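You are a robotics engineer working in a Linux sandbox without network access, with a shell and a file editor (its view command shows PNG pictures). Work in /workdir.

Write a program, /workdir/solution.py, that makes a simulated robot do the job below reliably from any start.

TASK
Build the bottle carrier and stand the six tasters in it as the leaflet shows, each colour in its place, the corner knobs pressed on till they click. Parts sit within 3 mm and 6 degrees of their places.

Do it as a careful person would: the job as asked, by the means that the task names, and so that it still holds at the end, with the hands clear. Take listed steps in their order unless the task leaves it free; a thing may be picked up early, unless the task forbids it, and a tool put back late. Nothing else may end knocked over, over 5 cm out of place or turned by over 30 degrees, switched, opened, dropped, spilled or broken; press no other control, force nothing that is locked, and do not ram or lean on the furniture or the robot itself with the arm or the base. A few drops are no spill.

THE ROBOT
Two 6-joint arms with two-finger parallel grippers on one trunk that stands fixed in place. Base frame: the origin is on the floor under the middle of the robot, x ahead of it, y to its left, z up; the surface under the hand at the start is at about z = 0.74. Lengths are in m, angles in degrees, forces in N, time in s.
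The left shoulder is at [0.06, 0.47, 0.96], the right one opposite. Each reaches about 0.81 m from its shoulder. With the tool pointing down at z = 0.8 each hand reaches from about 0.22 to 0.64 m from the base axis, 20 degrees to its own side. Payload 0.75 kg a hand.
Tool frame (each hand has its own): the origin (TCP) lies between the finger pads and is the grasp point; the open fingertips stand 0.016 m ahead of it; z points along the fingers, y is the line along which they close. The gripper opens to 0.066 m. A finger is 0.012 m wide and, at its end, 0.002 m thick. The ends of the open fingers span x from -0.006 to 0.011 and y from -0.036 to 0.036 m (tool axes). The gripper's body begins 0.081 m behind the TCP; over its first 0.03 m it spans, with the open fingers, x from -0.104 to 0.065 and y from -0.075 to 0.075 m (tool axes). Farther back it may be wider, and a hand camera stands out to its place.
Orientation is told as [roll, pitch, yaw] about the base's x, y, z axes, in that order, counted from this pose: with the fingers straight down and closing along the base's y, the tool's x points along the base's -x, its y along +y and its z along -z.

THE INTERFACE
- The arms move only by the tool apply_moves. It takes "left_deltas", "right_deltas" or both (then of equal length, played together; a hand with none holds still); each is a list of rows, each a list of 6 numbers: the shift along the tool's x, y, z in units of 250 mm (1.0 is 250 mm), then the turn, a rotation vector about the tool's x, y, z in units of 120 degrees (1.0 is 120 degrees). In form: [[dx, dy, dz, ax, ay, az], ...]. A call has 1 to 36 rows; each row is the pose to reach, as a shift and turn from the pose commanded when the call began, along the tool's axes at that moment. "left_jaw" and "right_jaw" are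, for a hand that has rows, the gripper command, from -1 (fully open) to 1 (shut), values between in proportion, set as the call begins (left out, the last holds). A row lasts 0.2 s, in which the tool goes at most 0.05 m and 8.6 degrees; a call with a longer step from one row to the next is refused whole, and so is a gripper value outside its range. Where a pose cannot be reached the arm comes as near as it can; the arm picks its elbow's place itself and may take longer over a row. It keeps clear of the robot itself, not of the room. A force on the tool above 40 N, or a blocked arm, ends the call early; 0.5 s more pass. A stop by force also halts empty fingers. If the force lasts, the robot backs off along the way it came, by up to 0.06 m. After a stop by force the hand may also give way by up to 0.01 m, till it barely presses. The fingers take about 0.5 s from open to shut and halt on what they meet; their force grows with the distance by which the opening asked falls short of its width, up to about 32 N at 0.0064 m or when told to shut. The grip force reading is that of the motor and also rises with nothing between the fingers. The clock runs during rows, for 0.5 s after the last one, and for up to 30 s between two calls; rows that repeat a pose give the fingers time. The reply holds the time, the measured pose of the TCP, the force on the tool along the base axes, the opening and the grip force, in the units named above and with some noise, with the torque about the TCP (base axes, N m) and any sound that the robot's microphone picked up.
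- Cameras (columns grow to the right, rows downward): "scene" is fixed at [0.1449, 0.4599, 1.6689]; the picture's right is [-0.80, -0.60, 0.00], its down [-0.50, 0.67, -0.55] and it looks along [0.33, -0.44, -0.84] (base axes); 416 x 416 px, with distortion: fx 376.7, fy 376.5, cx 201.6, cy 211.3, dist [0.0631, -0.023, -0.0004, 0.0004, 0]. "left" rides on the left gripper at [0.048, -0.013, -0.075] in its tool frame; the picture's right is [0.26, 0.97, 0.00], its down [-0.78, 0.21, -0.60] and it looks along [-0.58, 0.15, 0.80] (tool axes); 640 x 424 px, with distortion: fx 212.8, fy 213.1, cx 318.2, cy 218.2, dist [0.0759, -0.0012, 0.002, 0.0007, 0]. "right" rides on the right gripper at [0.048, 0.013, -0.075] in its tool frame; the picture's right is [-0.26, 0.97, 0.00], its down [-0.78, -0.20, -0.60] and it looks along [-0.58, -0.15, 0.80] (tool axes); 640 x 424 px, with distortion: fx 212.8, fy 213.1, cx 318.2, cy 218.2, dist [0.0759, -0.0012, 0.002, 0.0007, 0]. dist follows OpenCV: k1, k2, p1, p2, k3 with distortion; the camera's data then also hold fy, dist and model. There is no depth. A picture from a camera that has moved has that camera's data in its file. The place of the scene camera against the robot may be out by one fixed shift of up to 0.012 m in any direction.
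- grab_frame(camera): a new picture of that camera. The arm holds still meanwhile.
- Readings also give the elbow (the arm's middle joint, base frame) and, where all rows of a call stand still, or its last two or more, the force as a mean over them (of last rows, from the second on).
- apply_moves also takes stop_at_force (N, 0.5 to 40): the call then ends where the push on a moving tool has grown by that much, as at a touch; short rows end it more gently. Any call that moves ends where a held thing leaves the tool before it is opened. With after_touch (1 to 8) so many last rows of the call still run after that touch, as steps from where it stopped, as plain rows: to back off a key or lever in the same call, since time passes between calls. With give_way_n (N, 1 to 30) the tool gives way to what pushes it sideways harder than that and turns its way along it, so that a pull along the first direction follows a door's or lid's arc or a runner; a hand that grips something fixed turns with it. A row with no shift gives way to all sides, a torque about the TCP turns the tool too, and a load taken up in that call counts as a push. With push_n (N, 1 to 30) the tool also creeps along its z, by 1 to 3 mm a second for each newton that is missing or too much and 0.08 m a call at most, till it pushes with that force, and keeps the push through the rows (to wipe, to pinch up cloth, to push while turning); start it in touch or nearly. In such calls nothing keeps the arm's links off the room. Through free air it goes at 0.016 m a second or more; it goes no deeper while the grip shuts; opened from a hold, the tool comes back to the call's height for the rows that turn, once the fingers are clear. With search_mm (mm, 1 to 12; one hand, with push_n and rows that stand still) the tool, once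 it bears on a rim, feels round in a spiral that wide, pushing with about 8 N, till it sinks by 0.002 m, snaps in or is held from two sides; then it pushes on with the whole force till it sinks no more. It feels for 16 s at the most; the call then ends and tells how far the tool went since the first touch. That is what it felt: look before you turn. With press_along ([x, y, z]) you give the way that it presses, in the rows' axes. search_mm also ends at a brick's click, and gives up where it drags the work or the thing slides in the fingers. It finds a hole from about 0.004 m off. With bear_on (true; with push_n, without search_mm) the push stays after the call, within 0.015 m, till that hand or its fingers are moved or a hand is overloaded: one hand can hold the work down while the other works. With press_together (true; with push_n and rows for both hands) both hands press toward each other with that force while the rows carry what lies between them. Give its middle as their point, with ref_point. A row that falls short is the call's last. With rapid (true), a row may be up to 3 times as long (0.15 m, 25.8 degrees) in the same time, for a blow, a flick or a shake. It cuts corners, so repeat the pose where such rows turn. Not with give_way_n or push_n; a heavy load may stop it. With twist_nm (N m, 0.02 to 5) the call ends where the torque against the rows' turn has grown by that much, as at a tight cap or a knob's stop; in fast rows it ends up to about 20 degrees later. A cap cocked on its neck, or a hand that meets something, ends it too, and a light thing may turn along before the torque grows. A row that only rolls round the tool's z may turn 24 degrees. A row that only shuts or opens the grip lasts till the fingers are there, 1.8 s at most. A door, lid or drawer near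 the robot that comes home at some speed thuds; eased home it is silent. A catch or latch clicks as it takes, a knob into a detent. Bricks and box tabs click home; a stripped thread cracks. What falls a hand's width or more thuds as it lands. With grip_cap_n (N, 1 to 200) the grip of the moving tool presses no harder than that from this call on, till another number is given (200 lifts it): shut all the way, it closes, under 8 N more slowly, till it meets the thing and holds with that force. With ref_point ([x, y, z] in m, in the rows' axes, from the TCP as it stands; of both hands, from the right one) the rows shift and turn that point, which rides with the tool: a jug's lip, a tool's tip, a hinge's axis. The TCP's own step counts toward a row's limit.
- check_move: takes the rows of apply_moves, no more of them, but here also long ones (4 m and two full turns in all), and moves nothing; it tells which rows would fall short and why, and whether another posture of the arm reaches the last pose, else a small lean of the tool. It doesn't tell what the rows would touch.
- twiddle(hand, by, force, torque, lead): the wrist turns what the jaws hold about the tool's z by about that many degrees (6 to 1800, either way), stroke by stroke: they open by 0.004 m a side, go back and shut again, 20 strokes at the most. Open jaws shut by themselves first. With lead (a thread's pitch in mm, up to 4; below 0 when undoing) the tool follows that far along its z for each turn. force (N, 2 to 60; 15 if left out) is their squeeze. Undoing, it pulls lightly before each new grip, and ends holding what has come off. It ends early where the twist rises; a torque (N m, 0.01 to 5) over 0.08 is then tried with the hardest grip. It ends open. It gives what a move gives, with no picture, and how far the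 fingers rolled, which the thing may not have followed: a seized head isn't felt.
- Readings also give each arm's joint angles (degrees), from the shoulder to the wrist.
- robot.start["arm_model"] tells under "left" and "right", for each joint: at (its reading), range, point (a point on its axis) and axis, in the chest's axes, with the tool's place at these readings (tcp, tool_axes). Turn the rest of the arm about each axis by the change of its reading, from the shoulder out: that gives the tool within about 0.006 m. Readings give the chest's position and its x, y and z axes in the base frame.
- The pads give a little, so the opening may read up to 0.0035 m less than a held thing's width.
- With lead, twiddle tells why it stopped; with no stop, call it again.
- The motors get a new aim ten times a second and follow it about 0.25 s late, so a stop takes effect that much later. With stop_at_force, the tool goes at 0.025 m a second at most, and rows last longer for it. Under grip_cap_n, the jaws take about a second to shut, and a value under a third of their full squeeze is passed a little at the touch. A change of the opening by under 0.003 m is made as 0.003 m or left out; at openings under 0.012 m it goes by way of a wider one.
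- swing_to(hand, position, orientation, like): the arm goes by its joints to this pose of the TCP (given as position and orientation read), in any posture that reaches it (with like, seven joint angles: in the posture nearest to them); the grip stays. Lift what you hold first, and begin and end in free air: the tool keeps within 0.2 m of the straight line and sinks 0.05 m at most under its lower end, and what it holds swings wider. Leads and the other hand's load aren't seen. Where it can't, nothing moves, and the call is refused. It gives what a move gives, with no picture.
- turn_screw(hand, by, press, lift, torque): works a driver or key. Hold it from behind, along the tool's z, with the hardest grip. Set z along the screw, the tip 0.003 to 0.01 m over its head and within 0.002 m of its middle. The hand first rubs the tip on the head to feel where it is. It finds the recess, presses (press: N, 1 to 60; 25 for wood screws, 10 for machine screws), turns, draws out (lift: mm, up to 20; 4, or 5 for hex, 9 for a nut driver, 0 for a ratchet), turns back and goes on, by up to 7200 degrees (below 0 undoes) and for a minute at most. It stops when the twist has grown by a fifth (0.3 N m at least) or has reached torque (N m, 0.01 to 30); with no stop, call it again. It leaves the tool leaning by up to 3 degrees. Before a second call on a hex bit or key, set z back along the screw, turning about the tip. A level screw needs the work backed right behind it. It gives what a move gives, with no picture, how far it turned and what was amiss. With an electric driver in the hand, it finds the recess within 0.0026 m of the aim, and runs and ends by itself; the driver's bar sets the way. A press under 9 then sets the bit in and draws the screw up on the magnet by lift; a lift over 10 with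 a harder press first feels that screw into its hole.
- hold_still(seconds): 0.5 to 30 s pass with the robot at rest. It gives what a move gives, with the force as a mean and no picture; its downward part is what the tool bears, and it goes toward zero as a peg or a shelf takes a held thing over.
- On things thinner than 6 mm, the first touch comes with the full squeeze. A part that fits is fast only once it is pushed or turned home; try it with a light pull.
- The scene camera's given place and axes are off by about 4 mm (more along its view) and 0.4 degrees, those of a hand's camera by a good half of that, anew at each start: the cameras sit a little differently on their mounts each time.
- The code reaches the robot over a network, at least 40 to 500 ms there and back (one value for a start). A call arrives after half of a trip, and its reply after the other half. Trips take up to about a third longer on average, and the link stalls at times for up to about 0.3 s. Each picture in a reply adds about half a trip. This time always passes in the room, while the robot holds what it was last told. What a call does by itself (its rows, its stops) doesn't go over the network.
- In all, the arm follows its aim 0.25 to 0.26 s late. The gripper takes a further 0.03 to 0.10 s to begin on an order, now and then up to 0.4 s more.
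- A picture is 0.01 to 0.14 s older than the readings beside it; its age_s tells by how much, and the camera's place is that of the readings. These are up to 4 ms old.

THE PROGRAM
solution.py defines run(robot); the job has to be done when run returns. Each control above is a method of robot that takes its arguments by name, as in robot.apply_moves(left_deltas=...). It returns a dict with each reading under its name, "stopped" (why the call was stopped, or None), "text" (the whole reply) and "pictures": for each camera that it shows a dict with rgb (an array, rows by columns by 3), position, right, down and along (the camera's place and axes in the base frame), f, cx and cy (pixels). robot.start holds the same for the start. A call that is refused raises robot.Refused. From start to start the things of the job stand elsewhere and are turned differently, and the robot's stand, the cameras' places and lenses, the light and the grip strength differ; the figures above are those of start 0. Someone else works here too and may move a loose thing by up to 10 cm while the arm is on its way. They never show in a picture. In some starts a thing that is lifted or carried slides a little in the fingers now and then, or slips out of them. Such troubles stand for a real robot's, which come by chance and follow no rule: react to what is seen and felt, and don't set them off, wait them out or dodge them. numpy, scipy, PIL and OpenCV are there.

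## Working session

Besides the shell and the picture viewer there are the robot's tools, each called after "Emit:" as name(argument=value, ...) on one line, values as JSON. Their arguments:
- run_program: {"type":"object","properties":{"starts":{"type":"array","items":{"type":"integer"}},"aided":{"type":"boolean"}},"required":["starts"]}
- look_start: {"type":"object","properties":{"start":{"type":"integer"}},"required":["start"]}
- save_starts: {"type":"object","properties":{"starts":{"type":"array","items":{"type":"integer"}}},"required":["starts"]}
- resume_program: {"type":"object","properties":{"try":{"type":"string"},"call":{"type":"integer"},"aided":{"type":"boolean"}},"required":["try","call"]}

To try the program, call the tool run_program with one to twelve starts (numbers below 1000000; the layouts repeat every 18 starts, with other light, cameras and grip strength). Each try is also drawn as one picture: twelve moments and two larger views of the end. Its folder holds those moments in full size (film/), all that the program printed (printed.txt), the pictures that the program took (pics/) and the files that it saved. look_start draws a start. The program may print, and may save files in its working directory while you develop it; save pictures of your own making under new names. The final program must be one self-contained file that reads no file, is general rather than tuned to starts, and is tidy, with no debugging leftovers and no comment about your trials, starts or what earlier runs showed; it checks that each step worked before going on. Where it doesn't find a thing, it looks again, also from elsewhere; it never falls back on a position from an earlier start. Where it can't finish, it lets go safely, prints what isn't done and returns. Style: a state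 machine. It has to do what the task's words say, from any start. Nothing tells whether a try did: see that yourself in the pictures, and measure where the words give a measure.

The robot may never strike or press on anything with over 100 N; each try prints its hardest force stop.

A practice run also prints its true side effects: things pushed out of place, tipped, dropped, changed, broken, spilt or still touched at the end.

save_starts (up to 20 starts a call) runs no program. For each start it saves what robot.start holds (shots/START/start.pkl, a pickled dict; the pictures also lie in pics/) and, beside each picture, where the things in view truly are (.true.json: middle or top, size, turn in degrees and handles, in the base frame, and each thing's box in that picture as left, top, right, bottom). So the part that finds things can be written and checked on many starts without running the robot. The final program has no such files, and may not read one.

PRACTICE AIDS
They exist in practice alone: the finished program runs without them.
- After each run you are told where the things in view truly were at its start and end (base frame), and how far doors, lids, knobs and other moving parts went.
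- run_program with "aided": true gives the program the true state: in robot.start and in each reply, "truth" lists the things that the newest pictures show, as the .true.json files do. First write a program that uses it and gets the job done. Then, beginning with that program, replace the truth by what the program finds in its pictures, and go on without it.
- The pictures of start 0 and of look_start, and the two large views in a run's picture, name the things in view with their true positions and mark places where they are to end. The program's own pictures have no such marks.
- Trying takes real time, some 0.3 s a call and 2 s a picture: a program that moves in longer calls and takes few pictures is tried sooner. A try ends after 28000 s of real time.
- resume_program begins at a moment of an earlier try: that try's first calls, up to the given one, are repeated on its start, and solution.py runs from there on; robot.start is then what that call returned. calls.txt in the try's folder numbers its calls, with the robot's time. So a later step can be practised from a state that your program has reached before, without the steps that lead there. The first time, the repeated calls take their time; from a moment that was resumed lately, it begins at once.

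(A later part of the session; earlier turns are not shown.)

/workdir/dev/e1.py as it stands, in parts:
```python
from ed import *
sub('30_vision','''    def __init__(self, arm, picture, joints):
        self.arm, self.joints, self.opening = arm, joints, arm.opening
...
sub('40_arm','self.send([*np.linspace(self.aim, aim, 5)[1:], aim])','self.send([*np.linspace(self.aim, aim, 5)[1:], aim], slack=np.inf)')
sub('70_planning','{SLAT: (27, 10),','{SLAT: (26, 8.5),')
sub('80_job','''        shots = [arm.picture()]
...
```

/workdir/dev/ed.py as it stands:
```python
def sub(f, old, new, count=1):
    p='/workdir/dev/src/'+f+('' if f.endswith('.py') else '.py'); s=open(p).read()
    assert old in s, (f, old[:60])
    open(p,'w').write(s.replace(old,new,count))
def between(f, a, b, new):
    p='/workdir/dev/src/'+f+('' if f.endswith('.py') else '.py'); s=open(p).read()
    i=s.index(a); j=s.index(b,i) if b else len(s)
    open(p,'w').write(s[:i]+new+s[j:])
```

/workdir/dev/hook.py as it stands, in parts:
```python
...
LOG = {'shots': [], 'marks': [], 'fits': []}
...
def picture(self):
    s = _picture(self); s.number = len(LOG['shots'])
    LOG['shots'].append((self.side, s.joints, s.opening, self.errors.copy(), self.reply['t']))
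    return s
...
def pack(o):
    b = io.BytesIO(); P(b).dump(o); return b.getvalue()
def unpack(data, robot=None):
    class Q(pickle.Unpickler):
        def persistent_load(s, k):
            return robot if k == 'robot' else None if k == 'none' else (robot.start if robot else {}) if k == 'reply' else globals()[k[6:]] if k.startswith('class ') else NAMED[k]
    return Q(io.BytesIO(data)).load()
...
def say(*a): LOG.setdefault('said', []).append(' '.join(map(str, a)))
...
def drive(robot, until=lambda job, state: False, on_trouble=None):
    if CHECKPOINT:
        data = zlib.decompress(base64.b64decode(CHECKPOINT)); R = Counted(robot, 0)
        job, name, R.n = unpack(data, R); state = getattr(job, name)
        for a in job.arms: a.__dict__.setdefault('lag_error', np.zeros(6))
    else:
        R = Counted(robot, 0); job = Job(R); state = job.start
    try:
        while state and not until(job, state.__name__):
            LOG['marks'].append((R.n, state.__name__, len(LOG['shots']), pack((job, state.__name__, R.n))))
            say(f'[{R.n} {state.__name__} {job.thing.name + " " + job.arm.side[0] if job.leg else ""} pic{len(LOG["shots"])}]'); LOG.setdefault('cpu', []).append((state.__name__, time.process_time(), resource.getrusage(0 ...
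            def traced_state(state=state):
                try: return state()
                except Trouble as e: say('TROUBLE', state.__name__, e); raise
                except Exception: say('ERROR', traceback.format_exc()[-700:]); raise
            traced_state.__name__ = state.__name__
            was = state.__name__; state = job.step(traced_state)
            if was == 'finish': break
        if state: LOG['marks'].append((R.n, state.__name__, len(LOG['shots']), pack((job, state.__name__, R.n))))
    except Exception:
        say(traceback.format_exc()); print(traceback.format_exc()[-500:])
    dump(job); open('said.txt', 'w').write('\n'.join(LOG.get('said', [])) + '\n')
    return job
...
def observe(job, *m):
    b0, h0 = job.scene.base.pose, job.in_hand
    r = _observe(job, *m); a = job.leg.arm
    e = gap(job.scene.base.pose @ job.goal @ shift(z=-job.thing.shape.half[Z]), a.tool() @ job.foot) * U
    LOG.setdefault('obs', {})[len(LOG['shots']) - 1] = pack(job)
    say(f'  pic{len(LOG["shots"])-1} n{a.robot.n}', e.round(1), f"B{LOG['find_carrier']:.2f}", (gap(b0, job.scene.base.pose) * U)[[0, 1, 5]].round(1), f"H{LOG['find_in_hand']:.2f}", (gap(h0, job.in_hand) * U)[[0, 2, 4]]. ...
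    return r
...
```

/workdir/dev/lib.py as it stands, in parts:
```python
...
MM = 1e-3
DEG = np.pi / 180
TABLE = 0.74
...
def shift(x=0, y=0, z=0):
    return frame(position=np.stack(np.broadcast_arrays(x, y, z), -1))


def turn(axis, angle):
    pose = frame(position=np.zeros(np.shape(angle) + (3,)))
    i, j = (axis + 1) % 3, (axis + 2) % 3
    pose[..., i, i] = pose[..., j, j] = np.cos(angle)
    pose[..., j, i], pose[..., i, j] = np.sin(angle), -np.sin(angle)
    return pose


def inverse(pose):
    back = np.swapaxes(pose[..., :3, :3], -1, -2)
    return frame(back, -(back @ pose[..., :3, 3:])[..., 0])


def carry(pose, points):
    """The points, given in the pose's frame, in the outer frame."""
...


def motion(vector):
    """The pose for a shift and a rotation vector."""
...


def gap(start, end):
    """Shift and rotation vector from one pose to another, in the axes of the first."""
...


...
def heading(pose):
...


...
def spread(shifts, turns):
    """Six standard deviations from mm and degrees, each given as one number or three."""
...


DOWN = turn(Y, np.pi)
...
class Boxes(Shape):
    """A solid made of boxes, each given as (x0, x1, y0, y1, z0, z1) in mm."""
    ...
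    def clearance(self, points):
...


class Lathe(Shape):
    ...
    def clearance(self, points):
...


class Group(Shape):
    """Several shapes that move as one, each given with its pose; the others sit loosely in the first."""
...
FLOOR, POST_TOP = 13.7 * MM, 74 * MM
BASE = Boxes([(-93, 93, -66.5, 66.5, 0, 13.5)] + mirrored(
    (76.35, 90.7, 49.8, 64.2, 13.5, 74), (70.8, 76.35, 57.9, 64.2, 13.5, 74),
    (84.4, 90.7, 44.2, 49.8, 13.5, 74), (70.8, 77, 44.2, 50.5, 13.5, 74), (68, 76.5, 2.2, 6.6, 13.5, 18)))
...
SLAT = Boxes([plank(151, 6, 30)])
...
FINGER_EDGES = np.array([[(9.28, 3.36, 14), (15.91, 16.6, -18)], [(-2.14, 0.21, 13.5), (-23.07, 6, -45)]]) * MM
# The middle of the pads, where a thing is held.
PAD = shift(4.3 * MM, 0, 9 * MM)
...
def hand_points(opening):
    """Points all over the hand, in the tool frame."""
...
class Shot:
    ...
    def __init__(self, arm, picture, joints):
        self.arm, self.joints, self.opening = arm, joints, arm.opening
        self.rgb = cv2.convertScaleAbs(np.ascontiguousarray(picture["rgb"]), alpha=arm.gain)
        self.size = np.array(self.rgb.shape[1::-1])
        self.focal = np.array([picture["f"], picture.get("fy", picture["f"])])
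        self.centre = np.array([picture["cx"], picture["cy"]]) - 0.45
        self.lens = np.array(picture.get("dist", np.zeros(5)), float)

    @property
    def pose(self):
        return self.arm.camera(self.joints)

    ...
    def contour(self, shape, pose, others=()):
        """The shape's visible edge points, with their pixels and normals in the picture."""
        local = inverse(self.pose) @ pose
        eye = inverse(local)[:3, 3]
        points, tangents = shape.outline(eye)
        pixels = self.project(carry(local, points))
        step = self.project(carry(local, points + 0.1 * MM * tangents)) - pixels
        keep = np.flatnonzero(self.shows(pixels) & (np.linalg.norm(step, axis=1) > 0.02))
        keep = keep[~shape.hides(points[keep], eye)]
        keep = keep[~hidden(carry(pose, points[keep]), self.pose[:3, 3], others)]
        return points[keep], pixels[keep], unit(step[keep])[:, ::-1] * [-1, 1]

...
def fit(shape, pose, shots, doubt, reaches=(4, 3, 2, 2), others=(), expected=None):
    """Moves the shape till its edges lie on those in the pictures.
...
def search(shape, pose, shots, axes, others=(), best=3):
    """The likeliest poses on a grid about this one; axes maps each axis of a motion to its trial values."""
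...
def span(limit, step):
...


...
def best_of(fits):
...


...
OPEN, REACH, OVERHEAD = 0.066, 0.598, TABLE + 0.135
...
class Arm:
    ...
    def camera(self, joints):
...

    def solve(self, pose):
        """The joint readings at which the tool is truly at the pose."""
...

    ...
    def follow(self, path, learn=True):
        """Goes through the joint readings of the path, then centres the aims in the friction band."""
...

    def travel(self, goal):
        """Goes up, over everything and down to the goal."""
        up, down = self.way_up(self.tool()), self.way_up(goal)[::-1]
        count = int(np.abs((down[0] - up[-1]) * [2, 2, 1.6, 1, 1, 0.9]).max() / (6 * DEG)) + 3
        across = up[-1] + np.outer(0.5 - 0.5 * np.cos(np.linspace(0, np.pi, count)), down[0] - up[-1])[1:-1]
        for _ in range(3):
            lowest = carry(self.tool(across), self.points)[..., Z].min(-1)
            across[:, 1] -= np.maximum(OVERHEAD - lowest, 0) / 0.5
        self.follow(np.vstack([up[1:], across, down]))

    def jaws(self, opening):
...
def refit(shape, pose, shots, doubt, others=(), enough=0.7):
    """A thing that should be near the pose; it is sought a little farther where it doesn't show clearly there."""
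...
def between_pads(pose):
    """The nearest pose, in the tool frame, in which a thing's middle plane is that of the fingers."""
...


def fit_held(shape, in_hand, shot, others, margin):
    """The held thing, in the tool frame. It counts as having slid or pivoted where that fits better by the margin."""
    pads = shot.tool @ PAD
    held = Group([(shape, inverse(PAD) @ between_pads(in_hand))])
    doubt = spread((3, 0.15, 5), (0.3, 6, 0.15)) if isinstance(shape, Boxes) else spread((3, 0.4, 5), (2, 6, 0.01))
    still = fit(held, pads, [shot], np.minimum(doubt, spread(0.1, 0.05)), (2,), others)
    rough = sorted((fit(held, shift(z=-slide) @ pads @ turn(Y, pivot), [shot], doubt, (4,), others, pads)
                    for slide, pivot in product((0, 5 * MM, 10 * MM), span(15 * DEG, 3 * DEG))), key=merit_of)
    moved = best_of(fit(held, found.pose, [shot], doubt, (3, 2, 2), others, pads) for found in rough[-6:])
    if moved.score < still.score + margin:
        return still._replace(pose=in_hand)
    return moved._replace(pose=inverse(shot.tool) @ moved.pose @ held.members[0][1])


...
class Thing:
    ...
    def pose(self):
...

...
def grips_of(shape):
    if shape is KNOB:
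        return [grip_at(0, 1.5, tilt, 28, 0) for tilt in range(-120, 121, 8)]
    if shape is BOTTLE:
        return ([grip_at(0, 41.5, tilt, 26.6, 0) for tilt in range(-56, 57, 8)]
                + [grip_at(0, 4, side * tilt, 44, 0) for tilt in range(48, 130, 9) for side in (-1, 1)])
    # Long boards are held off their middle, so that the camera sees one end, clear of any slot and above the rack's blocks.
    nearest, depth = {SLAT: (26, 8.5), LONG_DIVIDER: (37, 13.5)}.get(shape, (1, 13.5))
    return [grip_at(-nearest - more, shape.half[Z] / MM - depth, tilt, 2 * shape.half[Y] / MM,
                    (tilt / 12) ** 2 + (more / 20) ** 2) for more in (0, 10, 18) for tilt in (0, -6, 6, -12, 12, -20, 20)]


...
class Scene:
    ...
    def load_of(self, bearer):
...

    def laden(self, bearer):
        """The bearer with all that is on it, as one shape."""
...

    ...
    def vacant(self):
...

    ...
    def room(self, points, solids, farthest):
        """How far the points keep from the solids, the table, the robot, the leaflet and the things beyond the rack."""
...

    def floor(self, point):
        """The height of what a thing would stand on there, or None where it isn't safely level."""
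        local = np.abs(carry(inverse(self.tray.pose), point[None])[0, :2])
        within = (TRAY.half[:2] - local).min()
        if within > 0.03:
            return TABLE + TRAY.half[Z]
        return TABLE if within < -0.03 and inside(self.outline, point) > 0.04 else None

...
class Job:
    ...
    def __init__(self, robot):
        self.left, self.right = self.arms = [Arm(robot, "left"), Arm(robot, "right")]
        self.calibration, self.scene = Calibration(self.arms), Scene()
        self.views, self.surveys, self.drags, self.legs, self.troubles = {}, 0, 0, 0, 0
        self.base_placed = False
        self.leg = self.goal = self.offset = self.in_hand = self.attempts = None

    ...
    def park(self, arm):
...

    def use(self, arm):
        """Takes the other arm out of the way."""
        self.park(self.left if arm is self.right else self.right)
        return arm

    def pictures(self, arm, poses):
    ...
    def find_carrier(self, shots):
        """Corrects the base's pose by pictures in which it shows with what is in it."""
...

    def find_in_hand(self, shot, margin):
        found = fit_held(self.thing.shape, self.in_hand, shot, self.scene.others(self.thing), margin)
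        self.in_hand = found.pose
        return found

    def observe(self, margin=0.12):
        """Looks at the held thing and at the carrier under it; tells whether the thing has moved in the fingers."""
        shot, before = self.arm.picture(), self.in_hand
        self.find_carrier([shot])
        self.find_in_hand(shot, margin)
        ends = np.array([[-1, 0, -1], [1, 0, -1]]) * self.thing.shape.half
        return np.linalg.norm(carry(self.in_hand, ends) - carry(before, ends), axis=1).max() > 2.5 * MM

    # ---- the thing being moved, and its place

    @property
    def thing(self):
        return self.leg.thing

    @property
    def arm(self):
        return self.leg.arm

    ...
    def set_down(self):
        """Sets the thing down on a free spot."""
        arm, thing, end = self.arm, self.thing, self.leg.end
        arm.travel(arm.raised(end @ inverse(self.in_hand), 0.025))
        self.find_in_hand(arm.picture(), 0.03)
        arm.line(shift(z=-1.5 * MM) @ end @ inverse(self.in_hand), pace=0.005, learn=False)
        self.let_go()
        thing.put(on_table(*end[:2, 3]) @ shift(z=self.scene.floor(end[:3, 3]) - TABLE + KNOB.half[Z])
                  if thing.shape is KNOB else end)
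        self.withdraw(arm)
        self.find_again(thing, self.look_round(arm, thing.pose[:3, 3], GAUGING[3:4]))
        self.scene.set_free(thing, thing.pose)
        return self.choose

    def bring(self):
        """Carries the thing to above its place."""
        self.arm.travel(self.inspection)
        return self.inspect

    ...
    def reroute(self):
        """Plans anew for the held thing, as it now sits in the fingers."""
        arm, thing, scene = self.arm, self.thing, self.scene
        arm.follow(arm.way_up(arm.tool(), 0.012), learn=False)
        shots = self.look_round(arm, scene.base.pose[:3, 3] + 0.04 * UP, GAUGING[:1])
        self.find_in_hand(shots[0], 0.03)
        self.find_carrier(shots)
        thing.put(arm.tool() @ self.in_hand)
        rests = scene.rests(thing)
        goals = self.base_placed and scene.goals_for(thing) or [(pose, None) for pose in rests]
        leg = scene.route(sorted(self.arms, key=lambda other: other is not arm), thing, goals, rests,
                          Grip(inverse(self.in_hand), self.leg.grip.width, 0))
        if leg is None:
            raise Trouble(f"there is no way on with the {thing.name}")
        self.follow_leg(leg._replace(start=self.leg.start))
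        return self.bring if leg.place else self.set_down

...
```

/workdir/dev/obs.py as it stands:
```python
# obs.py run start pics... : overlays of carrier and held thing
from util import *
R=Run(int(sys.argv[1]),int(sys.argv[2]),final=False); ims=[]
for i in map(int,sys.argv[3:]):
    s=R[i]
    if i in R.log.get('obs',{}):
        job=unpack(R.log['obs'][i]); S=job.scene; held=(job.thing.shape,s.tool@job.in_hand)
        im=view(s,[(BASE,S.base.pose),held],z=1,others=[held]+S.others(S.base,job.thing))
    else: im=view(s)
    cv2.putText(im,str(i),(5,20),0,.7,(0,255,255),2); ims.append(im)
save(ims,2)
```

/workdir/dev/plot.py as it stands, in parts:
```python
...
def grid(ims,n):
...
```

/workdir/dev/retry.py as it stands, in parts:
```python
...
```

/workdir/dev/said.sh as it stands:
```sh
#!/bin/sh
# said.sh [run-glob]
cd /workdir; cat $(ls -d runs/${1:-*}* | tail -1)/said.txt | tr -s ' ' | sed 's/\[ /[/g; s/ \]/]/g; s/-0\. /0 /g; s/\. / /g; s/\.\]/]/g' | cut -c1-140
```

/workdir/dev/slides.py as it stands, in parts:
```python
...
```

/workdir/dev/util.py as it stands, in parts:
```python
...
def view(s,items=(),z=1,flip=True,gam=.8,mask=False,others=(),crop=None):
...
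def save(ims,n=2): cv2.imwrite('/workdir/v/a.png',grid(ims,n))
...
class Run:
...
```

```bash
cd /workdir
cd dev; cat > e2.py <<'E'
from ed import *
sub('20_shapes','''# The middle of the pads''','''# The bulk of a hand that holds a board, as another camera sees it.
HAND_BULK = Boxes([(-8, 12, -12, 12, -2, 17), (-21, 19, -22, 22, -22, -2), (-32, 32, -32, 32, -67, -22),
                   (-43, 64, -82, 82, -115, -67), (-125, -43, -29, 29, -175, -80)])
# The middle of the pads''')
sub('30_vision','''        self.lens = np.array(picture.get("dist", np.zeros(5)), float)
''','''        self.lens = np.array(picture.get("dist", np.zeros(5)), float)
        self.correction, self.screens = np.eye(4), []
''')
sub('30_vision','return self.arm.camera(self.joints)','return self.correction @ self.arm.camera(self.joints)')
sub('30_vision','self.pose[:3, 3], others)]','self.pose[:3, 3], [*others, *self.screens])]')
sub('40_arm','''    def travel(self, goal):
        """Goes up, over everything and down to the goal."""''','''    def way_to(self, goal):
        """Joint readings that take the hand up, over everything and down to the goal."""''')
sub('40_arm','''        self.follow(np.vstack([up[1:], across, down]))
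''','''        return np.vstack([up[1:], across, down])

    def travel(self, goal):
        self.follow(self.way_to(goal))
''')
sub('70_planning','''    def floor(self, point):''','''    def lookout(self, arm, pose, tools):
        """A tool pose from which the arm sees the side of a board, clear of the other hand at its tools; or None."""
        yaws, leans, aways = (grid.ravel() for grid in np.meshgrid(
            np.arange(0, 360, 10) * DEG, np.arange(36, 70, 6) * DEG, np.arange(0.13, 0.24, 0.02)))
        poses = shift(*pose[:2, 3], TABLE + POST_TOP) @ turn(Z, yaws) @ turn(Y, -leans) @ DOWN @ shift(z=-aways)
        leeway = arm.leeway(poses)
        cost = ((2.2 * np.cos(yaws - heading(pose))) ** 2 + ((leans - 48 * DEG) / (15 * DEG)) ** 2
                + (aways - 0.13) / 0.03 + np.maximum(1 - leeway / (15 * DEG), 0) ** 2)
        hand, other = hand_points(OPEN), [(HAND_BULK, tool) for tool in tools]
        for index in np.argsort(cost):
            points = carry(poses[index], hand)
            if leeway[index] > 3 * DEG and points[:, Z].min() > OVERHEAD - 0.01 and self.room(points, [], 0) > 0.01:
                swept = carry(arm.tool(arm.way_to(poses[index])), hand)
                if min(shape.clearance(carry(inverse(tool), swept)).min() for shape, tool in other) > 0.035:
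                    return poses[index]
        return None

    def floor(self, point):''')
between('60_finding','def fit_held(',None,'''def fit_held(shape, in_hand, shots, others, margin):
    """The held thing, in the tool frame of the first picture's arm.

    It counts as having slid or pivoted where that fits better by the margin.
    """
    tool = shots[0].tool
    pads, held = tool @ PAD, Group([(shape, inverse(PAD) @ between_pads(in_hand))])
    doubt = spread((3, 0.15, 5), (0.3, 6, 0.15)) if isinstance(shape, Boxes) else spread((3, 0.4, 5), (2, 6, 0.01))
    if len(shots) > 1:
        still = fit(held, pads, shots, np.minimum(doubt, spread(1, 1)), (3, 2, 2), others)
        axes = {X: span(8 * MM, 2 * MM), Z: span(16 * MM, MM), 4: span(24 * DEG, DEG)}
        rough = search(held, pads, shots[1:], axes, others, 4)
    else:
        still = fit(held, pads, shots, np.minimum(doubt, spread(0.1, 0.05)), (2,), others)
        rough = sorted((fit(held, shift(z=-slide) @ pads @ turn(Y, pivot), shots, doubt, (4,), others, pads)
                        for slide, pivot in product((0, 5 * MM, 10 * MM), span(15 * DEG, 3 * DEG))), key=merit_of)
        rough = [found.pose for found in rough[-6:]]
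    found = best_of(fit(held, pose, shots, doubt, (3, 2, 2), others, pads) for pose in rough)
    if found.score < still.score + margin:
        if len(shots) == 1:
            return still._replace(pose=in_hand)
        found = still
    return found._replace(pose=inverse(tool) @ found.pose @ held.members[0][1])
''')
between('80_job','    def find_in_hand(','    # ---- the thing being moved','''    def find_in_hand(self, shots, margin):
        found = fit_held(self.thing.shape, self.in_hand, shots, self.scene.others(self.thing), margin)
        self.in_hand = found.pose
        return found

    def side_view(self):
        """A picture of the watching arm, set right by the carrier in it; none if that doesn't show clearly."""
        scene, base, tool = self.scene, self.scene.base, self.arm.tool()
        shot = self.watcher.picture()
        shot.screens = [(HAND_BULK, tool)]
        others = scene.others(base, *scene.load_of(base), self.thing) + [(self.thing.shape, tool @ self.in_hand)]
        found = refit(scene.laden(base), base.pose, [shot], spread(3, 0.7), others)
        shot.correction = base.pose @ inverse(found.pose)
        self.side_score = found.score, gap(base.pose, found.pose)
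        return [shot] * bool(found.score > 0.5)

    def observe(self, margin=0.12):
        """Looks at the held thing and at the carrier under it; tells whether the thing has moved in the fingers."""
        shots, before = [self.arm.picture()], self.in_hand
        self.find_carrier(shots)
        if self.watcher:
            shots += self.side_view()
        self.find_in_hand(shots, margin if len(shots) == 1 else 0.03)
        ends = np.array([[-1, 0, -1], [1, 0, -1]]) * self.thing.shape.half
        return np.linalg.norm(carry(self.in_hand, ends) - carry(before, ends), axis=1).max() > 2.5 * MM

''')
sub('80_job','self.find_in_hand(arm.picture(), 0.03)','self.find_in_hand([arm.picture()], 0.03)')
sub('80_job','self.find_in_hand(shots[0], 0.03)','self.find_in_hand(shots, 0.03)')
sub('80_job','self.in_hand = self.attempts = None','self.in_hand = self.attempts = self.watcher = None')
sub('80_job','''    def use(self, arm):
        """Takes the other arm out of the way."""
        self.park(self.left if arm is self.right else self.right)
        return arm
''','''    def other(self, arm):
        return self.left if arm is self.right else self.right

    def use(self, arm):
        """Takes the other arm out of the way."""
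        self.watcher = None
        self.park(self.other(arm))
        return arm
''')
sub('80_job','''        """Carries the thing to above its place."""
        self.arm.travel(self.inspection)
''','''        """Carries the thing to above its place; the other arm comes to watch a board from the side."""
        self.use(self.arm).travel(self.inspection)
        if isinstance(self.thing.shape, Boxes):
            goal = self.scene.base.pose @ self.goal
            tools = [self.inspection, shift(z=0.04) @ self.inspection, goal @ inverse(self.in_hand)]
            lookout = self.scene.lookout(self.other(self.arm), goal, tools)
            if lookout is not None:
                self.watcher = self.other(self.arm)
                self.watcher.travel(lookout)
''')
sub('70_planning','{SLAT: (26, 8.5),','{SLAT: (22, 13.5),')
E
python e2.py; python - <<'E'
s=open('/workdir/dev/hook.py').read()
s=s.replace("""    LOG.setdefault('obs', {})[len(LOG['shots']) - 1] = pack(job)
    say(f'  pic{len(LOG["shots"])-1} n{a.robot.n}', e.round(1),""","""    LOG.setdefault('obs', {})[k] = pack(job)
    say(f'  pic{k} n{a.robot.n}', e.round(1), f'W{job.side_score[0]:.2f}' if job.watcher else '',""")
s=s.replace("    b0, h0 = job.scene.base.pose, job.in_hand\n    r = _observe","    b0, h0, k = job.scene.base.pose, job.in_hand, len(LOG['shots'])\n    r = _observe")
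s=s.replace("for a in job.arms: a.__dict__.setdefault('lag_error', np.zeros(6))","job.__dict__.setdefault('watcher', None)")
open('/workdir/dev/hook.py','w').write(s)
E
cd ..; dev/said.sh 036_start23 | grep -m3 'pick end'; cat > dev/x_boards.py <<'E'
def run(robot):
    drive(robot, lambda job, state: job.troubles > 5 or state == 'choose' and job.scene.vacant[0].step > 6)
E
python dev/mk.py dev/x_boards.py; cat > dev/a9.py <<'E'
from util import *
for st in (23,22,26,29,25):
  R=Run(36,st)
  for m in R.log['marks']:
    if m[1]=='bring':
        job=unpack(m[3])[0]
        if not isinstance(job.thing.shape,Boxes): continue
        goal=job.scene.base.pose@job.goal; t=time.time()
        L=job.scene.lookout(job.right,goal,[job.inspection,shift(z=.04)@job.inspection,goal@inverse(job.in_hand)])
        if L is None: print(st,job.thing.name,None); continue
        yaw=np.arctan2(L[1,2],L[0,2]); print(st,job.thing.name[:5],'yaw %.0f rel %.0f lean %.0f away %.2f'%(yaw/DEG,np.degrees(np.arccos(abs(np.cos(yaw-heading(goal))))),np.degrees(np.arccos(-L[2,2])),np.linalg.norm(L[:3,3]-[*goal[:2,3],TABLE+POST_TOP])),(job.right.solve(L)/DEG).round(),'%.1fs'%(time.time()-t)) if st in(23,26) else None
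E
OMP_NUM_THREADS=1 python dev/a9.py
```

```text
[282 pick end board l pic111]
[313 pick end board l pic120]
23 end b yaw 130 rel 35 lean 54 away 0.17 [  34.   52.   50.   53.   92. -105.] 0.3s
23 end b yaw 10 rel 86 lean 48 away 0.21 [ 75.  39.  65. -50.  66.  82.] 0.6s
23 slat yaw 100 rel 86 lean 60 away 0.15 [  37.   43.   77.   72.   58. -108.] 0.4s
23 slat yaw 100 rel 84 lean 60 away 0.15 [  26.   36.   91.   72.   65. -119.] 0.4s
23 slat yaw 100 rel 82 lean 60 away 0.15 [  38.   44.   75.   72.   57. -106.] 0.4s
23 slat yaw 100 rel 82 lean 60 away 0.15 [  27.   35.   92.   73.   64. -119.] 0.4s
23 slat yaw 100 rel 82 lean 60 away 0.15 [  27.   35.   93.   73.   64. -120.] 0.4s
26 end b yaw 140 rel 46 lean 54 away 0.17 [  34.   49.   56.   53.   93. -111.] 0.3s
26 end b yaw 30 rel 64 lean 42 away 0.21 [ 68.  14.  99. -40.  39.  65.] 0.8s
26 slat yaw 100 rel 85 lean 60 away 0.15 [  37.   33.   96.   81.   52. -118.] 0.4s
26 slat yaw 100 rel 85 lean 60 away 0.15 [  23.   26.  109.   77.   60. -128.] 0.4s
26 slat yaw 100 rel 85 lean 60 away 0.15 [  37.   33.   96.   81.   51. -118.] 0.4s
26 slat yaw 100 rel 85 lean 60 away 0.15 [  24.   26.  109.   78.   60. -128.] 0.4s
26 long  yaw 100 rel 85 lean 60 away 0.15 [  31.   29.  103.   80.   55. -123.] 0.4s
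26 short yaw 50 rel 45 lean 42 away 0.23 [ 63.  -0. 115. -20.  25.  30.] 1.2s
26 short yaw 130 rel 35 lean 60 away 0.19 [  27.   52.   55.   59.   92. -111.] 0.9s
```

Emit:
run_program(starts=[23,25,29,21], aided=true)

```text
start 23: the program ran to its end; ended at 1254 s after 470 calls; force stops 0; side effects: none; picture: runs/037_start23/film.png
truly, at the start (base frame, m): carrier base middle [0.488, 0.016, 0.782], turned -114.0 degrees; side slat middle [0.35, 0.259, 0.765], turned -88.0 degrees; side slat middle [0.386, 0.26, 0.765], turned -88.0 degrees; side slat middle [0.422, 0.261, 0.765], turned -88.0 degrees; side slat middle [0.458, 0.262, 0.765], turned -88.0 degrees; long divider middle [0.494, 0.263, 0.772], turned -88.0 degrees; short divider middle [0.53, 0.264, 0.772], turned -88.0 degrees; short divider middle [0.566, 0.265, 0.772], turned -88.0 degrees; end board middle [0.602, 0.266, 0.78], turned -88.0 degrees; end board middle [0.638, 0.267, 0.78], turned -88.0 degrees; berry taster bottle middle [0.617, -0.152, 0.798], turned -162.0 degrees; ginger taster bottle middle [0.573, -0.342, 0.798], turned -93.0 degrees; lime taster bottle middle [0.657, -0.256, 0.788], turned 25.0 degrees; lime taster bottle middle [0.335, -0.195, 0.788], turned 44.0 degrees; ginger taster bottle middle [0.533, -0.149, 0.798], turned 118.0 degrees; berry taster bottle middle [0.678, -0.353, 0.788], turned 104.0 degrees
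truly, at the end (base frame, m): carrier base middle [0.408, 0.079, 0.782], turned -172.0 degrees; side slat middle [0.402, 0.133, 0.769], turned 8.0 degrees; side slat middle [0.416, 0.025, 0.769], turned 8.0 degrees; side slat middle [0.401, 0.133, 0.799], turned 8.0 degrees; side slat middle [0.416, 0.025, 0.799], turned 8.0 degrees; long divider middle [0.409, 0.079, 0.776], turned 8.0 degrees; short divider middle [0.383, 0.075, 0.776], turned 98.0 degrees; short divider middle [0.435, 0.082, 0.776], turned -82.0 degrees; end board middle [0.329, 0.068, 0.784], turned -82.0 degrees; end board middle [0.489, 0.09, 0.784], turned -82.0 degrees; berry taster bottle middle [0.617, -0.152, 0.798], turned -162.0 degrees; ginger taster bottle middle [0.573, -0.342, 0.798], turned -93.0 degrees; lime taster bottle middle [0.657, -0.256, 0.788], turned 25.0 degrees; lime taster bottle middle [0.335, -0.195, 0.788], turned 44.0 degrees; ginger taster bottle middle [0.533, -0.149, 0.798], turned 118.0 degrees; berry taster bottle middle [0.678, -0.353, 0.788], turned 104.0 degrees

start 25: the program ran to its end; ended at 1792 s after 699 calls; force stops 0; side effects: none; picture: runs/037_start25/film.png
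truly, at the start (base frame, m): carrier base middle [0.532, -0.024, 0.782], turned 80.0 degrees; side slat middle [0.35, 0.219, 0.765], turned -93.0 degrees; side slat middle [0.386, 0.217, 0.765], turned -93.0 degrees; side slat middle [0.422, 0.215, 0.765], turned -93.0 degrees; side slat middle [0.458, 0.213, 0.765], turned -93.0 degrees; long divider middle [0.494, 0.211, 0.772], turned -93.0 degrees; short divider middle [0.53, 0.209, 0.772], turned -93.0 degrees; short divider middle [0.566, 0.207, 0.772], turned -93.0 degrees; end board middle [0.602, 0.205, 0.78], turned -93.0 degrees; end board middle [0.638, 0.203, 0.78], turned -93.0 degrees; berry taster bottle middle [0.35, -0.221, 0.788], turned -33.0 degrees; ginger taster bottle middle [0.402, -0.375, 0.798], turned 25.0 degrees; lime taster bottle middle [0.672, -0.267, 0.788], turned -69.0 degrees; lime taster bottle middle [0.433, -0.264, 0.798], turned -92.0 degrees; ginger taster bottle middle [0.52, -0.389, 0.798], turned -67.0 degrees; berry taster bottle middle [0.532, -0.277, 0.798], turned 126.0 degrees
truly, at the end (base frame, m): carrier base middle [0.402, 0.039, 0.782], turned -4.0 degrees; side slat middle [0.406, 0.093, 0.769], turned -4.0 degrees; side slat middle [0.399, -0.015, 0.769], turned 176.0 degrees; side slat middle [0.406, 0.093, 0.799], turned -4.0 degrees; side slat middle [0.399, -0.015, 0.799], turned -4.0 degrees; long divider middle [0.403, 0.039, 0.776], turned -4.0 degrees; short divider middle [0.377, 0.04, 0.776], turned 87.0 degrees; short divider middle [0.43, 0.037, 0.776], turned -93.0 degrees; end board middle [0.322, 0.044, 0.784], turned -94.0 degrees; end board middle [0.483, 0.034, 0.784], turned -94.0 degrees; berry taster bottle middle [0.35, -0.221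, 0.788], turned -33.0 degrees; ginger taster bottle middle [0.402, -0.375, 0.798], turned 25.0 degrees; lime taster bottle middle [0.672, -0.267, 0.788], turned -69.0 degrees; lime taster bottle middle [0.433, -0.264, 0.798], turned -92.0 degrees; ginger taster bottle middle [0.52, -0.389, 0.798], turned -67.0 degrees; berry taster bottle middle [0.532, -0.277, 0.798], turned 126.0 degrees

start 29: the program ran to its end; ended at 1398 s after 513 calls; force stops 0; side effects: none; picture: runs/037_start29/film.png
truly, at the start (base frame, m): carrier base middle [0.567, -0.012, 0.782], turned -31.0 degrees; side slat middle [0.368, 0.345, 0.765], turned -94.0 degrees; side slat middle [0.404, 0.342, 0.765], turned -94.0 degrees; side slat middle [0.439, 0.34, 0.765], turned -94.0 degrees; side slat middle [0.475, 0.337, 0.765], turned -94.0 degrees; long divider middle [0.511, 0.335, 0.772], turned -94.0 degrees; short divider middle [0.547, 0.332, 0.772], turned -94.0 degrees; short divider middle [0.583, 0.33, 0.772], turned -94.0 degrees; end board middle [0.619, 0.327, 0.78], turned -94.0 degrees; end board middle [0.655, 0.324, 0.78], turned -94.0 degrees; berry taster bottle middle [0.677, -0.318, 0.788], turned -71.0 degrees; ginger taster bottle middle [0.519, -0.292, 0.798], turned -110.0 degrees; lime taster bottle middle [0.607, -0.276, 0.798], turned -166.0 degrees; lime taster bottle middle [0.541, -0.205, 0.798], turned -56.0 degrees; ginger taster bottle middle [0.437, -0.163, 0.798], turned 9.0 degrees; berry taster bottle middle [0.358, -0.315, 0.788], turned 86.0 degrees
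truly, at the end (base frame, m): carrier base middle [0.377, 0.083, 0.782], turned -91.0 degrees; side slat middle [0.432, 0.082, 0.769], turned -91.0 degrees; side slat middle [0.323, 0.084, 0.769], turned -91.0 degrees; side slat middle [0.432, 0.082, 0.799], turned -91.0 degrees; side slat middle [0.323, 0.084, 0.799], turned -91.0 degrees; long divider middle [0.377, 0.082, 0.776], turned -91.0 degrees; short divider middle [0.378, 0.109, 0.776], turned 179.0 degrees; short divider middle [0.377, 0.056, 0.776], turned 179.0 degrees; end board middle [0.379, 0.164, 0.784], turned 179.0 degrees; end board middle [0.376, 0.002, 0.784], turned -1.0 degrees; berry taster bottle middle [0.677, -0.318, 0.788], turned -71.0 degrees; ginger taster bottle middle [0.519, -0.292, 0.798], turned -110.0 degrees; lime taster bottle middle [0.607, -0.276, 0.798], turned -166.0 degrees; lime taster bottle middle [0.541, -0.205, 0.798], turned -56.0 degrees; ginger taster bottle middle [0.437, -0.163, 0.798], turned 9.0 degrees; berry taster bottle middle [0.358, -0.315, 0.788], turned 86.0 degrees

start 21: the program ran to its end; ended at 1338 s after 518 calls; force stops 0; side effects: none; picture: runs/037_start21/film.png
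truly, at the start (base frame, m): carrier base middle [0.478, 0.111, 0.782], turned 82.0 degrees; side slat middle [0.297, 0.428, 0.765], turned -90.0 degrees; side slat middle [0.333, 0.428, 0.765], turned -90.0 degrees; side slat middle [0.369, 0.428, 0.765], turned -90.0 degrees; side slat middle [0.405, 0.428, 0.765], turned -90.0 degrees; long divider middle [0.441, 0.428, 0.772], turned -90.0 degrees; short divider middle [0.477, 0.428, 0.772], turned -90.0 degrees; short divider middle [0.513, 0.429, 0.772], turned -90.0 degrees; end board middle [0.549, 0.429, 0.78], turned -90.0 degrees; end board middle [0.585, 0.429, 0.78], turned -90.0 degrees; berry taster bottle middle [0.623, -0.148, 0.788], turned 156.0 degrees; ginger taster bottle middle [0.308, -0.071, 0.788], turned -98.0 degrees; lime taster bottle middle [0.417, -0.075, 0.798], turned -34.0 degrees; lime taster bottle middle [0.557, 0.031, 0.762], turned -180.0 degrees; ginger taster bottle middle [0.543, -0.243, 0.798], turned 0.0 degrees; berry taster bottle middle [0.465, -0.239, 0.798], turned 103.0 degrees
truly, at the end (base frame, m): carrier base middle [0.344, 0.073, 0.782], turned 82.0 degrees; side slat middle [0.398, 0.065, 0.769], turned -98.0 degrees; side slat middle [0.291, 0.08, 0.769], turned -98.0 degrees; side slat middle [0.398, 0.065, 0.799], turned -98.0 degrees; side slat middle [0.29, 0.08, 0.799], turned -98.0 degrees; long divider middle [0.345, 0.071, 0.776], turned -98.0 degrees; short divider middle [0.348, 0.097, 0.776], turned 172.0 degrees; short divider middle [0.341, 0.045, 0.776], turned 172.0 degrees; end board middle [0.355, 0.153, 0.784], turned -8.0 degrees; end board middle [0.334, -0.008, 0.784], turned -8.0 degrees; berry taster bottle middle [0.623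, -0.148, 0.788], turned 156.0 degrees; ginger taster bottle middle [0.308, -0.071, 0.788], turned -98.0 degrees; lime taster bottle middle [0.417, -0.075, 0.798], turned -34.0 degrees; lime taster bottle middle [0.557, 0.031, 0.762], turned -180.0 degrees; ginger taster bottle middle [0.543, -0.243, 0.798], turned 0.0 degrees; berry taster bottle middle [0.465, -0.239, 0.798], turned 103.0 degrees
```

```bash
cd /workdir; python dev/retry.py 37; python dev/slides.py 37; dev/said.sh 037_start25 | grep -v find_again | awk '/pick slat/{n++} n>=1' | grep -v '^\[.*\(choose\|pick\|aim\|inspect\|check\)' | head -100
```

```text
037_start21 EB:1 EB:1 S:1 S:2 S:2 S:3 LD:1 SD:1 SD:1
037_start23 EB:1 EB:1 S:1 S:1 S:1 S:1 LD:1 SD:1 SD:1
037_start25 EB:1 EB:6 S:1 S:1+1 S:1 S:1 LD:1 SD:1 SD:1+1
037_start29 EB:1 EB:1 S:1 S:1 S:1 S:2 LD:1 SD:1 SD:1
037_start21 slat@268 est[0.1 -0.5 3.1] T dz1 t3; slat@319 est[1.4 -2.3 3.9] T dz1 t4; long divider@409 est[-1.1 -2.6 5.1] T dz-1 t4
037_start23 slat@210 est[-1.6 2.2 -0.2] T dz-1 t1; slat@285 est[1.5 1.5 0.7] T dz-0 t1; slat@324 est[0.5 2.5 0.2] T dz-1 t0
037_start25 end board@220 est[-0.8 -2.8 0.1] T dz-0 t0; slat@506 est[1.4 0.8 1.2] T dz-1 t1
037_start29 end board@150 est[-0.4 -4.4 0.3] T dz-0 t0; end board@185 est[0.1 -5.3 0.3] T dz1 t1; slat@265 est[0.1 -3.9 6.1] T dz1 t6; slat@344 est[-0.8 -4.2 7.1] T dz-0 t7
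[417 bring slat l pic159]
 pic159 n421 [21.9 0.1 83.7 0.1 -0.1 -0.3] W0.86 B0.86 [0.3 0 0] H0.90 F -0.7 T dz1 t0
 pic161 n427 [2.8 -2.5 69.5 -0.7 -0.4 -0] W0.85 B0.86 [-0.7 0.4 0.1] H0.89 F -2.8 T dz-1 t1
 pic163 n431 [2.9 -2.9 74.5 -1.2 -1.1 -0.1] W0.83 B0.87 [0 0 -0] H0.84 F -1.8 T dz-1 t2
[431 dip slat l pic165]
 pic165 n434 [0.4 0.4 54.9 0.3 -1.5 -0.2] W0.84 B0.85 [-0.4 -0.1 0] H0.88 [-0.1 0.5 -1.7] F 0.0 T dz-1 t1
 pic167 n437 [-0.1 0.2 39.4 0 0.2 0] W0.84 B0.87 [0.1 0.1 -0.1] H0.80 F -1.0 T dz-1 t0
[437 lower slat l pic169]
 pic169 n441 [0.6 -0.5 -0.3 -0.4 0.1 0.1] W0.82 B0.81 [-0.2 -0.1 -0] H0.93 F 3.0 T dz0 t0
[457 bring slat l pic175]
 pic175 n461 [20.4 -0.5 78 0.6 -0.1 0] W0.79 B0.84 [-0.4 0.9 0] H0.94 F -1.0 T dz0 t0
 pic177 n467 [0.3 -1.4 64.9 -0.3 2.2 -0.1] W0.75 B0.83 [-0.1 0.1 0] H0.87 [0.1 -1.5 2.7] F -2.1 T dz-1 t3
 pic179 n471 [22.1 1.5 82.4 0.2 0.6 0] W0.79 B0.90 [0 0.8 0] H0.89 F -2.2 T dz1 t1
 pic181 n479 [1.1 -2.3 70 -0.8 -0.7 -0.1] W0.76 B0.86 [-0.1 0.4 -0.1] H0.87 F -0.8 T dz1 t1
[479 dip slat l pic183]
 pic183 n482 [-0.8 0.2 55.4 -0.1 0.1 -0.2] W0.76 B0.88 [-0.6 0.6 0] H0.81 F 0.6 T dz1 t0
 pic185 n485 [-0.9 -0.1 40.6 -0.2 0.2 -0.1] W0.79 B0.85 [0 0 -0.1] H0.83 F -0.1 T dz2 t0
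[485 lower slat l pic187]
 pic187 n489 [0.7 -0.3 -0.5 -0.1 -0.1 0.1] W0.75 B0.80 [-0.3 -1.1 -0.2] H0.90 F 0.9 T dz1 t0
[506 bring slat l pic193]
 pic193 n510 [24.1 -0.1 53.9 0.2 1 -0.5] W0.85 B0.88 [-0.2 0.3 0.2] H0.91 [1.4 0.8 1.2] F -0.4 T dz-1 t1
 pic195 n519 [2.3 -2.9 41.3 -0.8 -0.7 -0] W0.84 B0.87 [0.1 0.1 0.1] H0.86 F -2.2 T dz-0 t2
[519 dip slat l pic197]
 pic197 n522 [-0.2 0.4 22.7 0.5 0.1 -0] W0.84 B0.89 [-0.3 -0.1 -0.1] H0.82 F 0.3 T dz-1 t0
 pic199 n525 [-0.3 -0.3 8.7 0 0 0.1] W0.82 B0.91 [0.1 0.1 -0] H0.79 F -0.6 T dz-0 t0
[525 lower slat l pic201]
 pic201 n529 [0 -0.5 0.3 -0.1 0 -0.2] W0.85 B0.87 [0 0 0] H0.86 F 3.0 T dz0 t1
[546 bring slat l pic207]
 pic207 n550 [21.2 0.7 54.9 0.4 0.4 -0.4] W0.86 B0.90 [0.1 0.6 0.3] H0.88 F -0.6 T dz-1 t0
 pic209 n554 [1 -2.2 37.9 -0.3 -0.6 -0] W0.80 B0.91 [-0.6 0.4 -0.1] H0.85 F -3.1 T dz-0 t1
[554 dip slat l pic211]
 pic211 n557 [-0.9 0.6 20.6 0.9 4.2 0.1] W0.84 B0.88 [-0.7 -0.1 -0] H0.89 [0 -1.2 3.9] F -1.1 T dz-1 t4
 pic213 n560 [-0.2 0.2 5 0 0.4 -0] W0.79 B0.90 [0.3 -0.1 -0] H0.88 F -2.1 T dz0 t1
[560 lower slat l pic215]
 pic215 n563 [-0.1 0.2 -0.3 0 0.8 0.1] W0.75 B0.91 [-0.2 0 0] H0.83 F 1.7 T dz1 t1
[582 bring long divider l pic221]
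 pic221 n586 [22.3 -1.6 82.8 0 0.2 -0.3] W0.84 B0.89 [-0.4 0 0.3] H0.92 F -1.2 T dz0 t0
 pic223 n593 [0.9 -1.6 68.5 -0.7 -0.3 -0.1] W0.89 B0.86 [-0.2 -0.1 0] H0.90 F -1.8 T dz-0 t1
[593 dip long divider l pic225]
 pic225 n596 [-1.7 2.5 51.4 0.8 0.5 -0.2] W0.91 B0.81 [0.1 -0.1 0] H0.84 F -0.2 T dz-0 t1
 pic227 n599 [-0.1 -1.1 39.5 -0.3 0 0] W0.94 B0.80 [-0.3 0.2 0] H0.85 F -0.6 T dz-0 t1
[599 lower long divider l pic229]
 pic229 n603 [0.3 -0.2 -0.4 -0.3 0.1 0] W0.79 B0.77 [-0.2 -0.1 -0] H0.77 F 2.7 T dz0 t1
[619 bring short divider l pic235]
 pic235 n624 [20.1 -0.8 82.7 0.5 0 -0.3] W0.86 B0.92 [-0.3 0.6 0.4] H0.85 F -0.8 T dz-0 t0
 pic237 n634 [-3.1 -2.7 75.1 -0.9 1.3 -0.1] W0.87 B0.92 [0.3 -0.1 0] H0.83 F -1.5 T dz-1 t2
[634 dip short divider l pic239]
 pic239 n637 [1.4 0.4 51 0.7 -1 0] W0.87 B0.92 [-0.4 -0.2 -0] H0.83 F 0.2 T dz-1 t0
 pic241 n640 [0.3 1.3 37.5 0.4 -0.3 0] W0.88 B0.92 [-0.2 0.4 -0] H0.75 F -1.4 T dz-0 t0
[640 lower short divider l pic243]
 pic243 n644 [-0.6 -1.4 0.1 -0.1 0.1 0.1] W0.87 B0.88 [0 -0.3 -0.1] H0.84 F 2.0 T dz0 t0
[663 bring short divider l pic249]
 pic249 n667 [22.6 -1.2 81.7 -0.2 0.2 -0.3] W0.86 B0.83 [-0.1 1.2 0.2] H0.66 F -0.2 T dz1 t0
 pic251 n672 [-0.2 0.9 66 0.6 3.3 -0.3] W0.84 B0.86 [0.2 0.2 -0] H0.64 [-0.4 -2 3.8] F -2.2 T dz0 t3
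 pic253 n676 [22.9 0.6 84.4 -0.1 -0.2 -0.2] W0.86 B0.80 [-0.1 0 0] H0.70 F -1.0 T dz0 t0
 pic255 n681 [1.5 1.1 68.8 0.8 -0.9 -0.1] W0.86 B0.83 [0 0.1 -0] H0.62 F -2.1 T dz-0 t1
[681 dip short divider l pic257]
 pic257 n684 [-1.5 -2 54 -0.3 0.6 -0] W0.87 B0.85 [-0.4 0.2 -0] H0.69 F -0.6 T dz0 t1
 pic259 n687 [0.5 -0.1 41.6 0 -0.3 -0.1] W0.87 B0.84 [0 -0.1 0] H0.71 F -1.0 T dz-0 t1
[687 lower short divider l pic261]
 pic261 n691 [0.4 1 -0.1 0 -0.1 -0] W0.86 B0.78 [-0.1 -0.1 0] H0.62 F 2.1 T dz0 t1
```

```bash
cd /workdir; export OMP_NUM_THREADS=1; dev/said.sh 037_start25 | grep -v find_again | awk '/pick end/{n++} /pick slat/{m++} n>=2 && !m' | grep -v '^\[.*\(choose\|pick\|aim\|inspect\|check\)' | head -60; cat > dev/obs.py <<'E'
# obs.py run start pics... : overlays of carrier and held thing (hand view, and side view if any)
from util import *
R=Run(int(sys.argv[1]),int(sys.argv[2]),final=False); ims=[]
for i in map(int,sys.argv[3:]):
    s=R[i]
    if i in R.log.get('obs',{}):
        job=unpack(R.log['obs'][i]); S=job.scene; held=(job.thing.shape,s.tool@job.in_hand)
        im=view(s,[(BASE,S.base.pose),held],z=1,others=[held]+S.others(S.base,job.thing))
        if getattr(job,'watcher',None):
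            cv2.putText(im,str(i),(5,20),0,.7,(0,255,255),2); ims.append(im)
            w=R[i+1]; w.correction=S.base.pose@inverse(S.base.pose@motion(job.side_score[1])); w.screens=[(HAND_BULK,s.tool)]
            im=view(w,[(BASE,S.base.pose),held],z=2,others=[held]+S.others(S.base,job.thing),crop=(640,424))
    else: im=view(s)
    cv2.putText(im,str(i),(5,20),0,.7,(0,255,255),2); ims.append(im)
save(ims,2)
E
```

```text
[263 bring end board l pic97]
 pic97 n267 [24.6 0.5 85.2 0.1 -0.4 -0.2] W0.89 B0.91 [0.5 1 0.1] H0.84 F 0.7 T dz0 t1
 pic99 n272 [1.6 2 69.9 1.1 -0.5 -0.1] W0.89 B0.90 [-0.4 0.7 -0] H0.85 F -1.5 T dz1 t1
[272 dip end board l pic101]
 pic101 n275 [0.3 0.5 58.2 0 0 0.1] W0.88 B0.88 [0.2 -0.3 -0.2] H0.80 F 1.6 T dz-0 t0
 pic103 n279 [24.7 -0.3 83.7 0.2 -0.2 -0.2] W0.88 B0.88 [0.2 0 0.1] H0.88 F 0.9 T dz-0 t0
 pic105 n287 [1.7 2.5 70.6 1.1 -0.6 0.1] W0.90 B0.89 [-0.3 0.4 -0.1] H0.86 F -1.3 T dz0 t1
[287 dip end board l pic107]
 pic107 n290 [0.6 0.6 58.2 -0.2 -2 0.4] W0.89 B0.89 [0.3 0.1 -0.3] H0.82 [0.4 0.6 -1.9] F 5.3 T dz-0 t3
 pic109 n294 [22.8 -1.2 91.1 0.9 -0.5 -0.6] W0.90 B0.86 [-0.2 -0.2 0.3] H0.90 F -1.0 T dz0 t1
 pic111 n302 [1.2 1.3 68.9 1 -0.8 0.4] W0.89 B0.89 [0.5 0 -0.3] H0.86 F -3.1 T dz1 t1
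[302 dip end board l pic113]
 pic113 n305 [1.7 -0.1 60.5 0.4 -0.6 0.4] W0.90 B0.88 [0 0.3 -0] H0.81 F 0.4 T dz1 t1
 pic115 n309 [20.1 -4.7 83.1 0 -0.1 -0.4] W0.91 B0.85 [0.4 -0.8 0.1] H0.87 F 1.2 T dz-0 t0
 pic117 n323 [3.3 2.6 73.3 1.2 -1 -0] W0.90 B0.87 [-0.4 0.7 -0] H0.88 F -0.7 T dz0 t1
 pic119 n326 [2.1 2.1 72.6 1 -0.7 0.1] W0.89 B0.86 [-0.1 0 -0] H0.88 F 0.6 T dz0 t1
[326 dip end board l pic121]
 pic121 n329 [0.5 -1 57.6 -0.1 -0.1 0] W0.89 B0.87 [0 0 -0] H0.81 F -0.3 T dz0 t0
 pic123 n333 [20.2 -4 82.6 0 0.3 -0.1] W0.90 B0.84 [0 -0.4 0.2] H0.87 F -1.7 T dz0 t0
 pic125 n348 [1.9 2 75.9 0.6 -0.9 -0] W0.88 B0.88 [-0.6 0.4 -0.1] H0.87 F 0.3 T dz-2 t1
 pic127 n353 [2.3 2.4 72.6 1.1 -0.6 -0.1] W0.88 B0.87 [0.3 0.1 0] H0.87 F -1.2 T dz0 t1
[353 dip end board l pic129]
 pic129 n356 [1.1 -0.7 60.7 -0.2 -0.3 -0.2] W0.87 B0.87 [-0.3 0.1 -0] H0.81 F -1.2 T dz1 t0
 pic131 n360 [21.2 -4.1 85.9 0.5 -0.2 -0.5] W0.89 B0.84 [0.4 -0.6 0.2] H0.87 F 0.1 T dz1 t0
 pic133 n364 [1.5 2.8 70.1 0.7 -0.9 0] W0.88 B0.87 [-0.1 0.6 -0.2] H0.87 F -1.4 T dz1 t1
[364 dip end board l pic135]
 pic135 n367 [0.1 0.4 56.5 -0.3 -0.2 0] W0.88 B0.83 [-0.1 -0.1 0] H0.77 F 0.4 T dz0 t1
 pic137 n370 [0.2 0.7 42.1 0.1 0.1 0.1] W0.89 B0.89 [0.2 0 -0.2] H0.78 F 1.2 T dz1 t0
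[370 lower end board l pic139]
 pic139 n374 [-0.4 -0.1 4.9 0.2 0.2 0.3] W0.85 B0.89 [0.7 -0.5 -0.4] H0.83 F 1.2 T dz1 t0
 pic141 n377 [-0.4 -0.1 9.1 0.2 -0.1 0.2] W0.86 B0.72 [-0.4 0 0.2] H0.84 F -3.2 T dz1 t0
 pic143 n381 [-0.2 0 3.8 0 0 0.2] W0.86 B0.87 [0.6 -0.2 -0.2] H0.75 F 0.4 T dz1 t1
 pic145 n384 [0.4 -0.2 9.5 0.1 -0.3 0.3] W0.86 B0.86 [-0.4 0.4 0.1] H0.86 F -0.5 T dz1 t1
 pic147 n388 [-0.1 0.2 4.3 0.1 -0.2 0.3] W0.87 B0.87 [0.3 -0.5 -0.2] H0.79 F -0.2 T dz2 t1
 pic149 n391 [0 0.7 9.9 0.5 0 0.1] W0.86 B0.86 [-0.4 0.4 0.2] H0.86 F -2.0 T dz1 t1
 pic151 n395 [-0.6 -0.2 3.8 0.2 -0.4 0.8] W0.87 B0.75 [1.8 -1.9 -0.8] H0.79 F 0.4 T dz1 t1
 pic153 n398 [0.1 -0.3 8.4 0.2 -0.5 -0.3] W0.87 B0.87 [-2 2.1 1] H0.80 F -3.1 T dz1 t0
```

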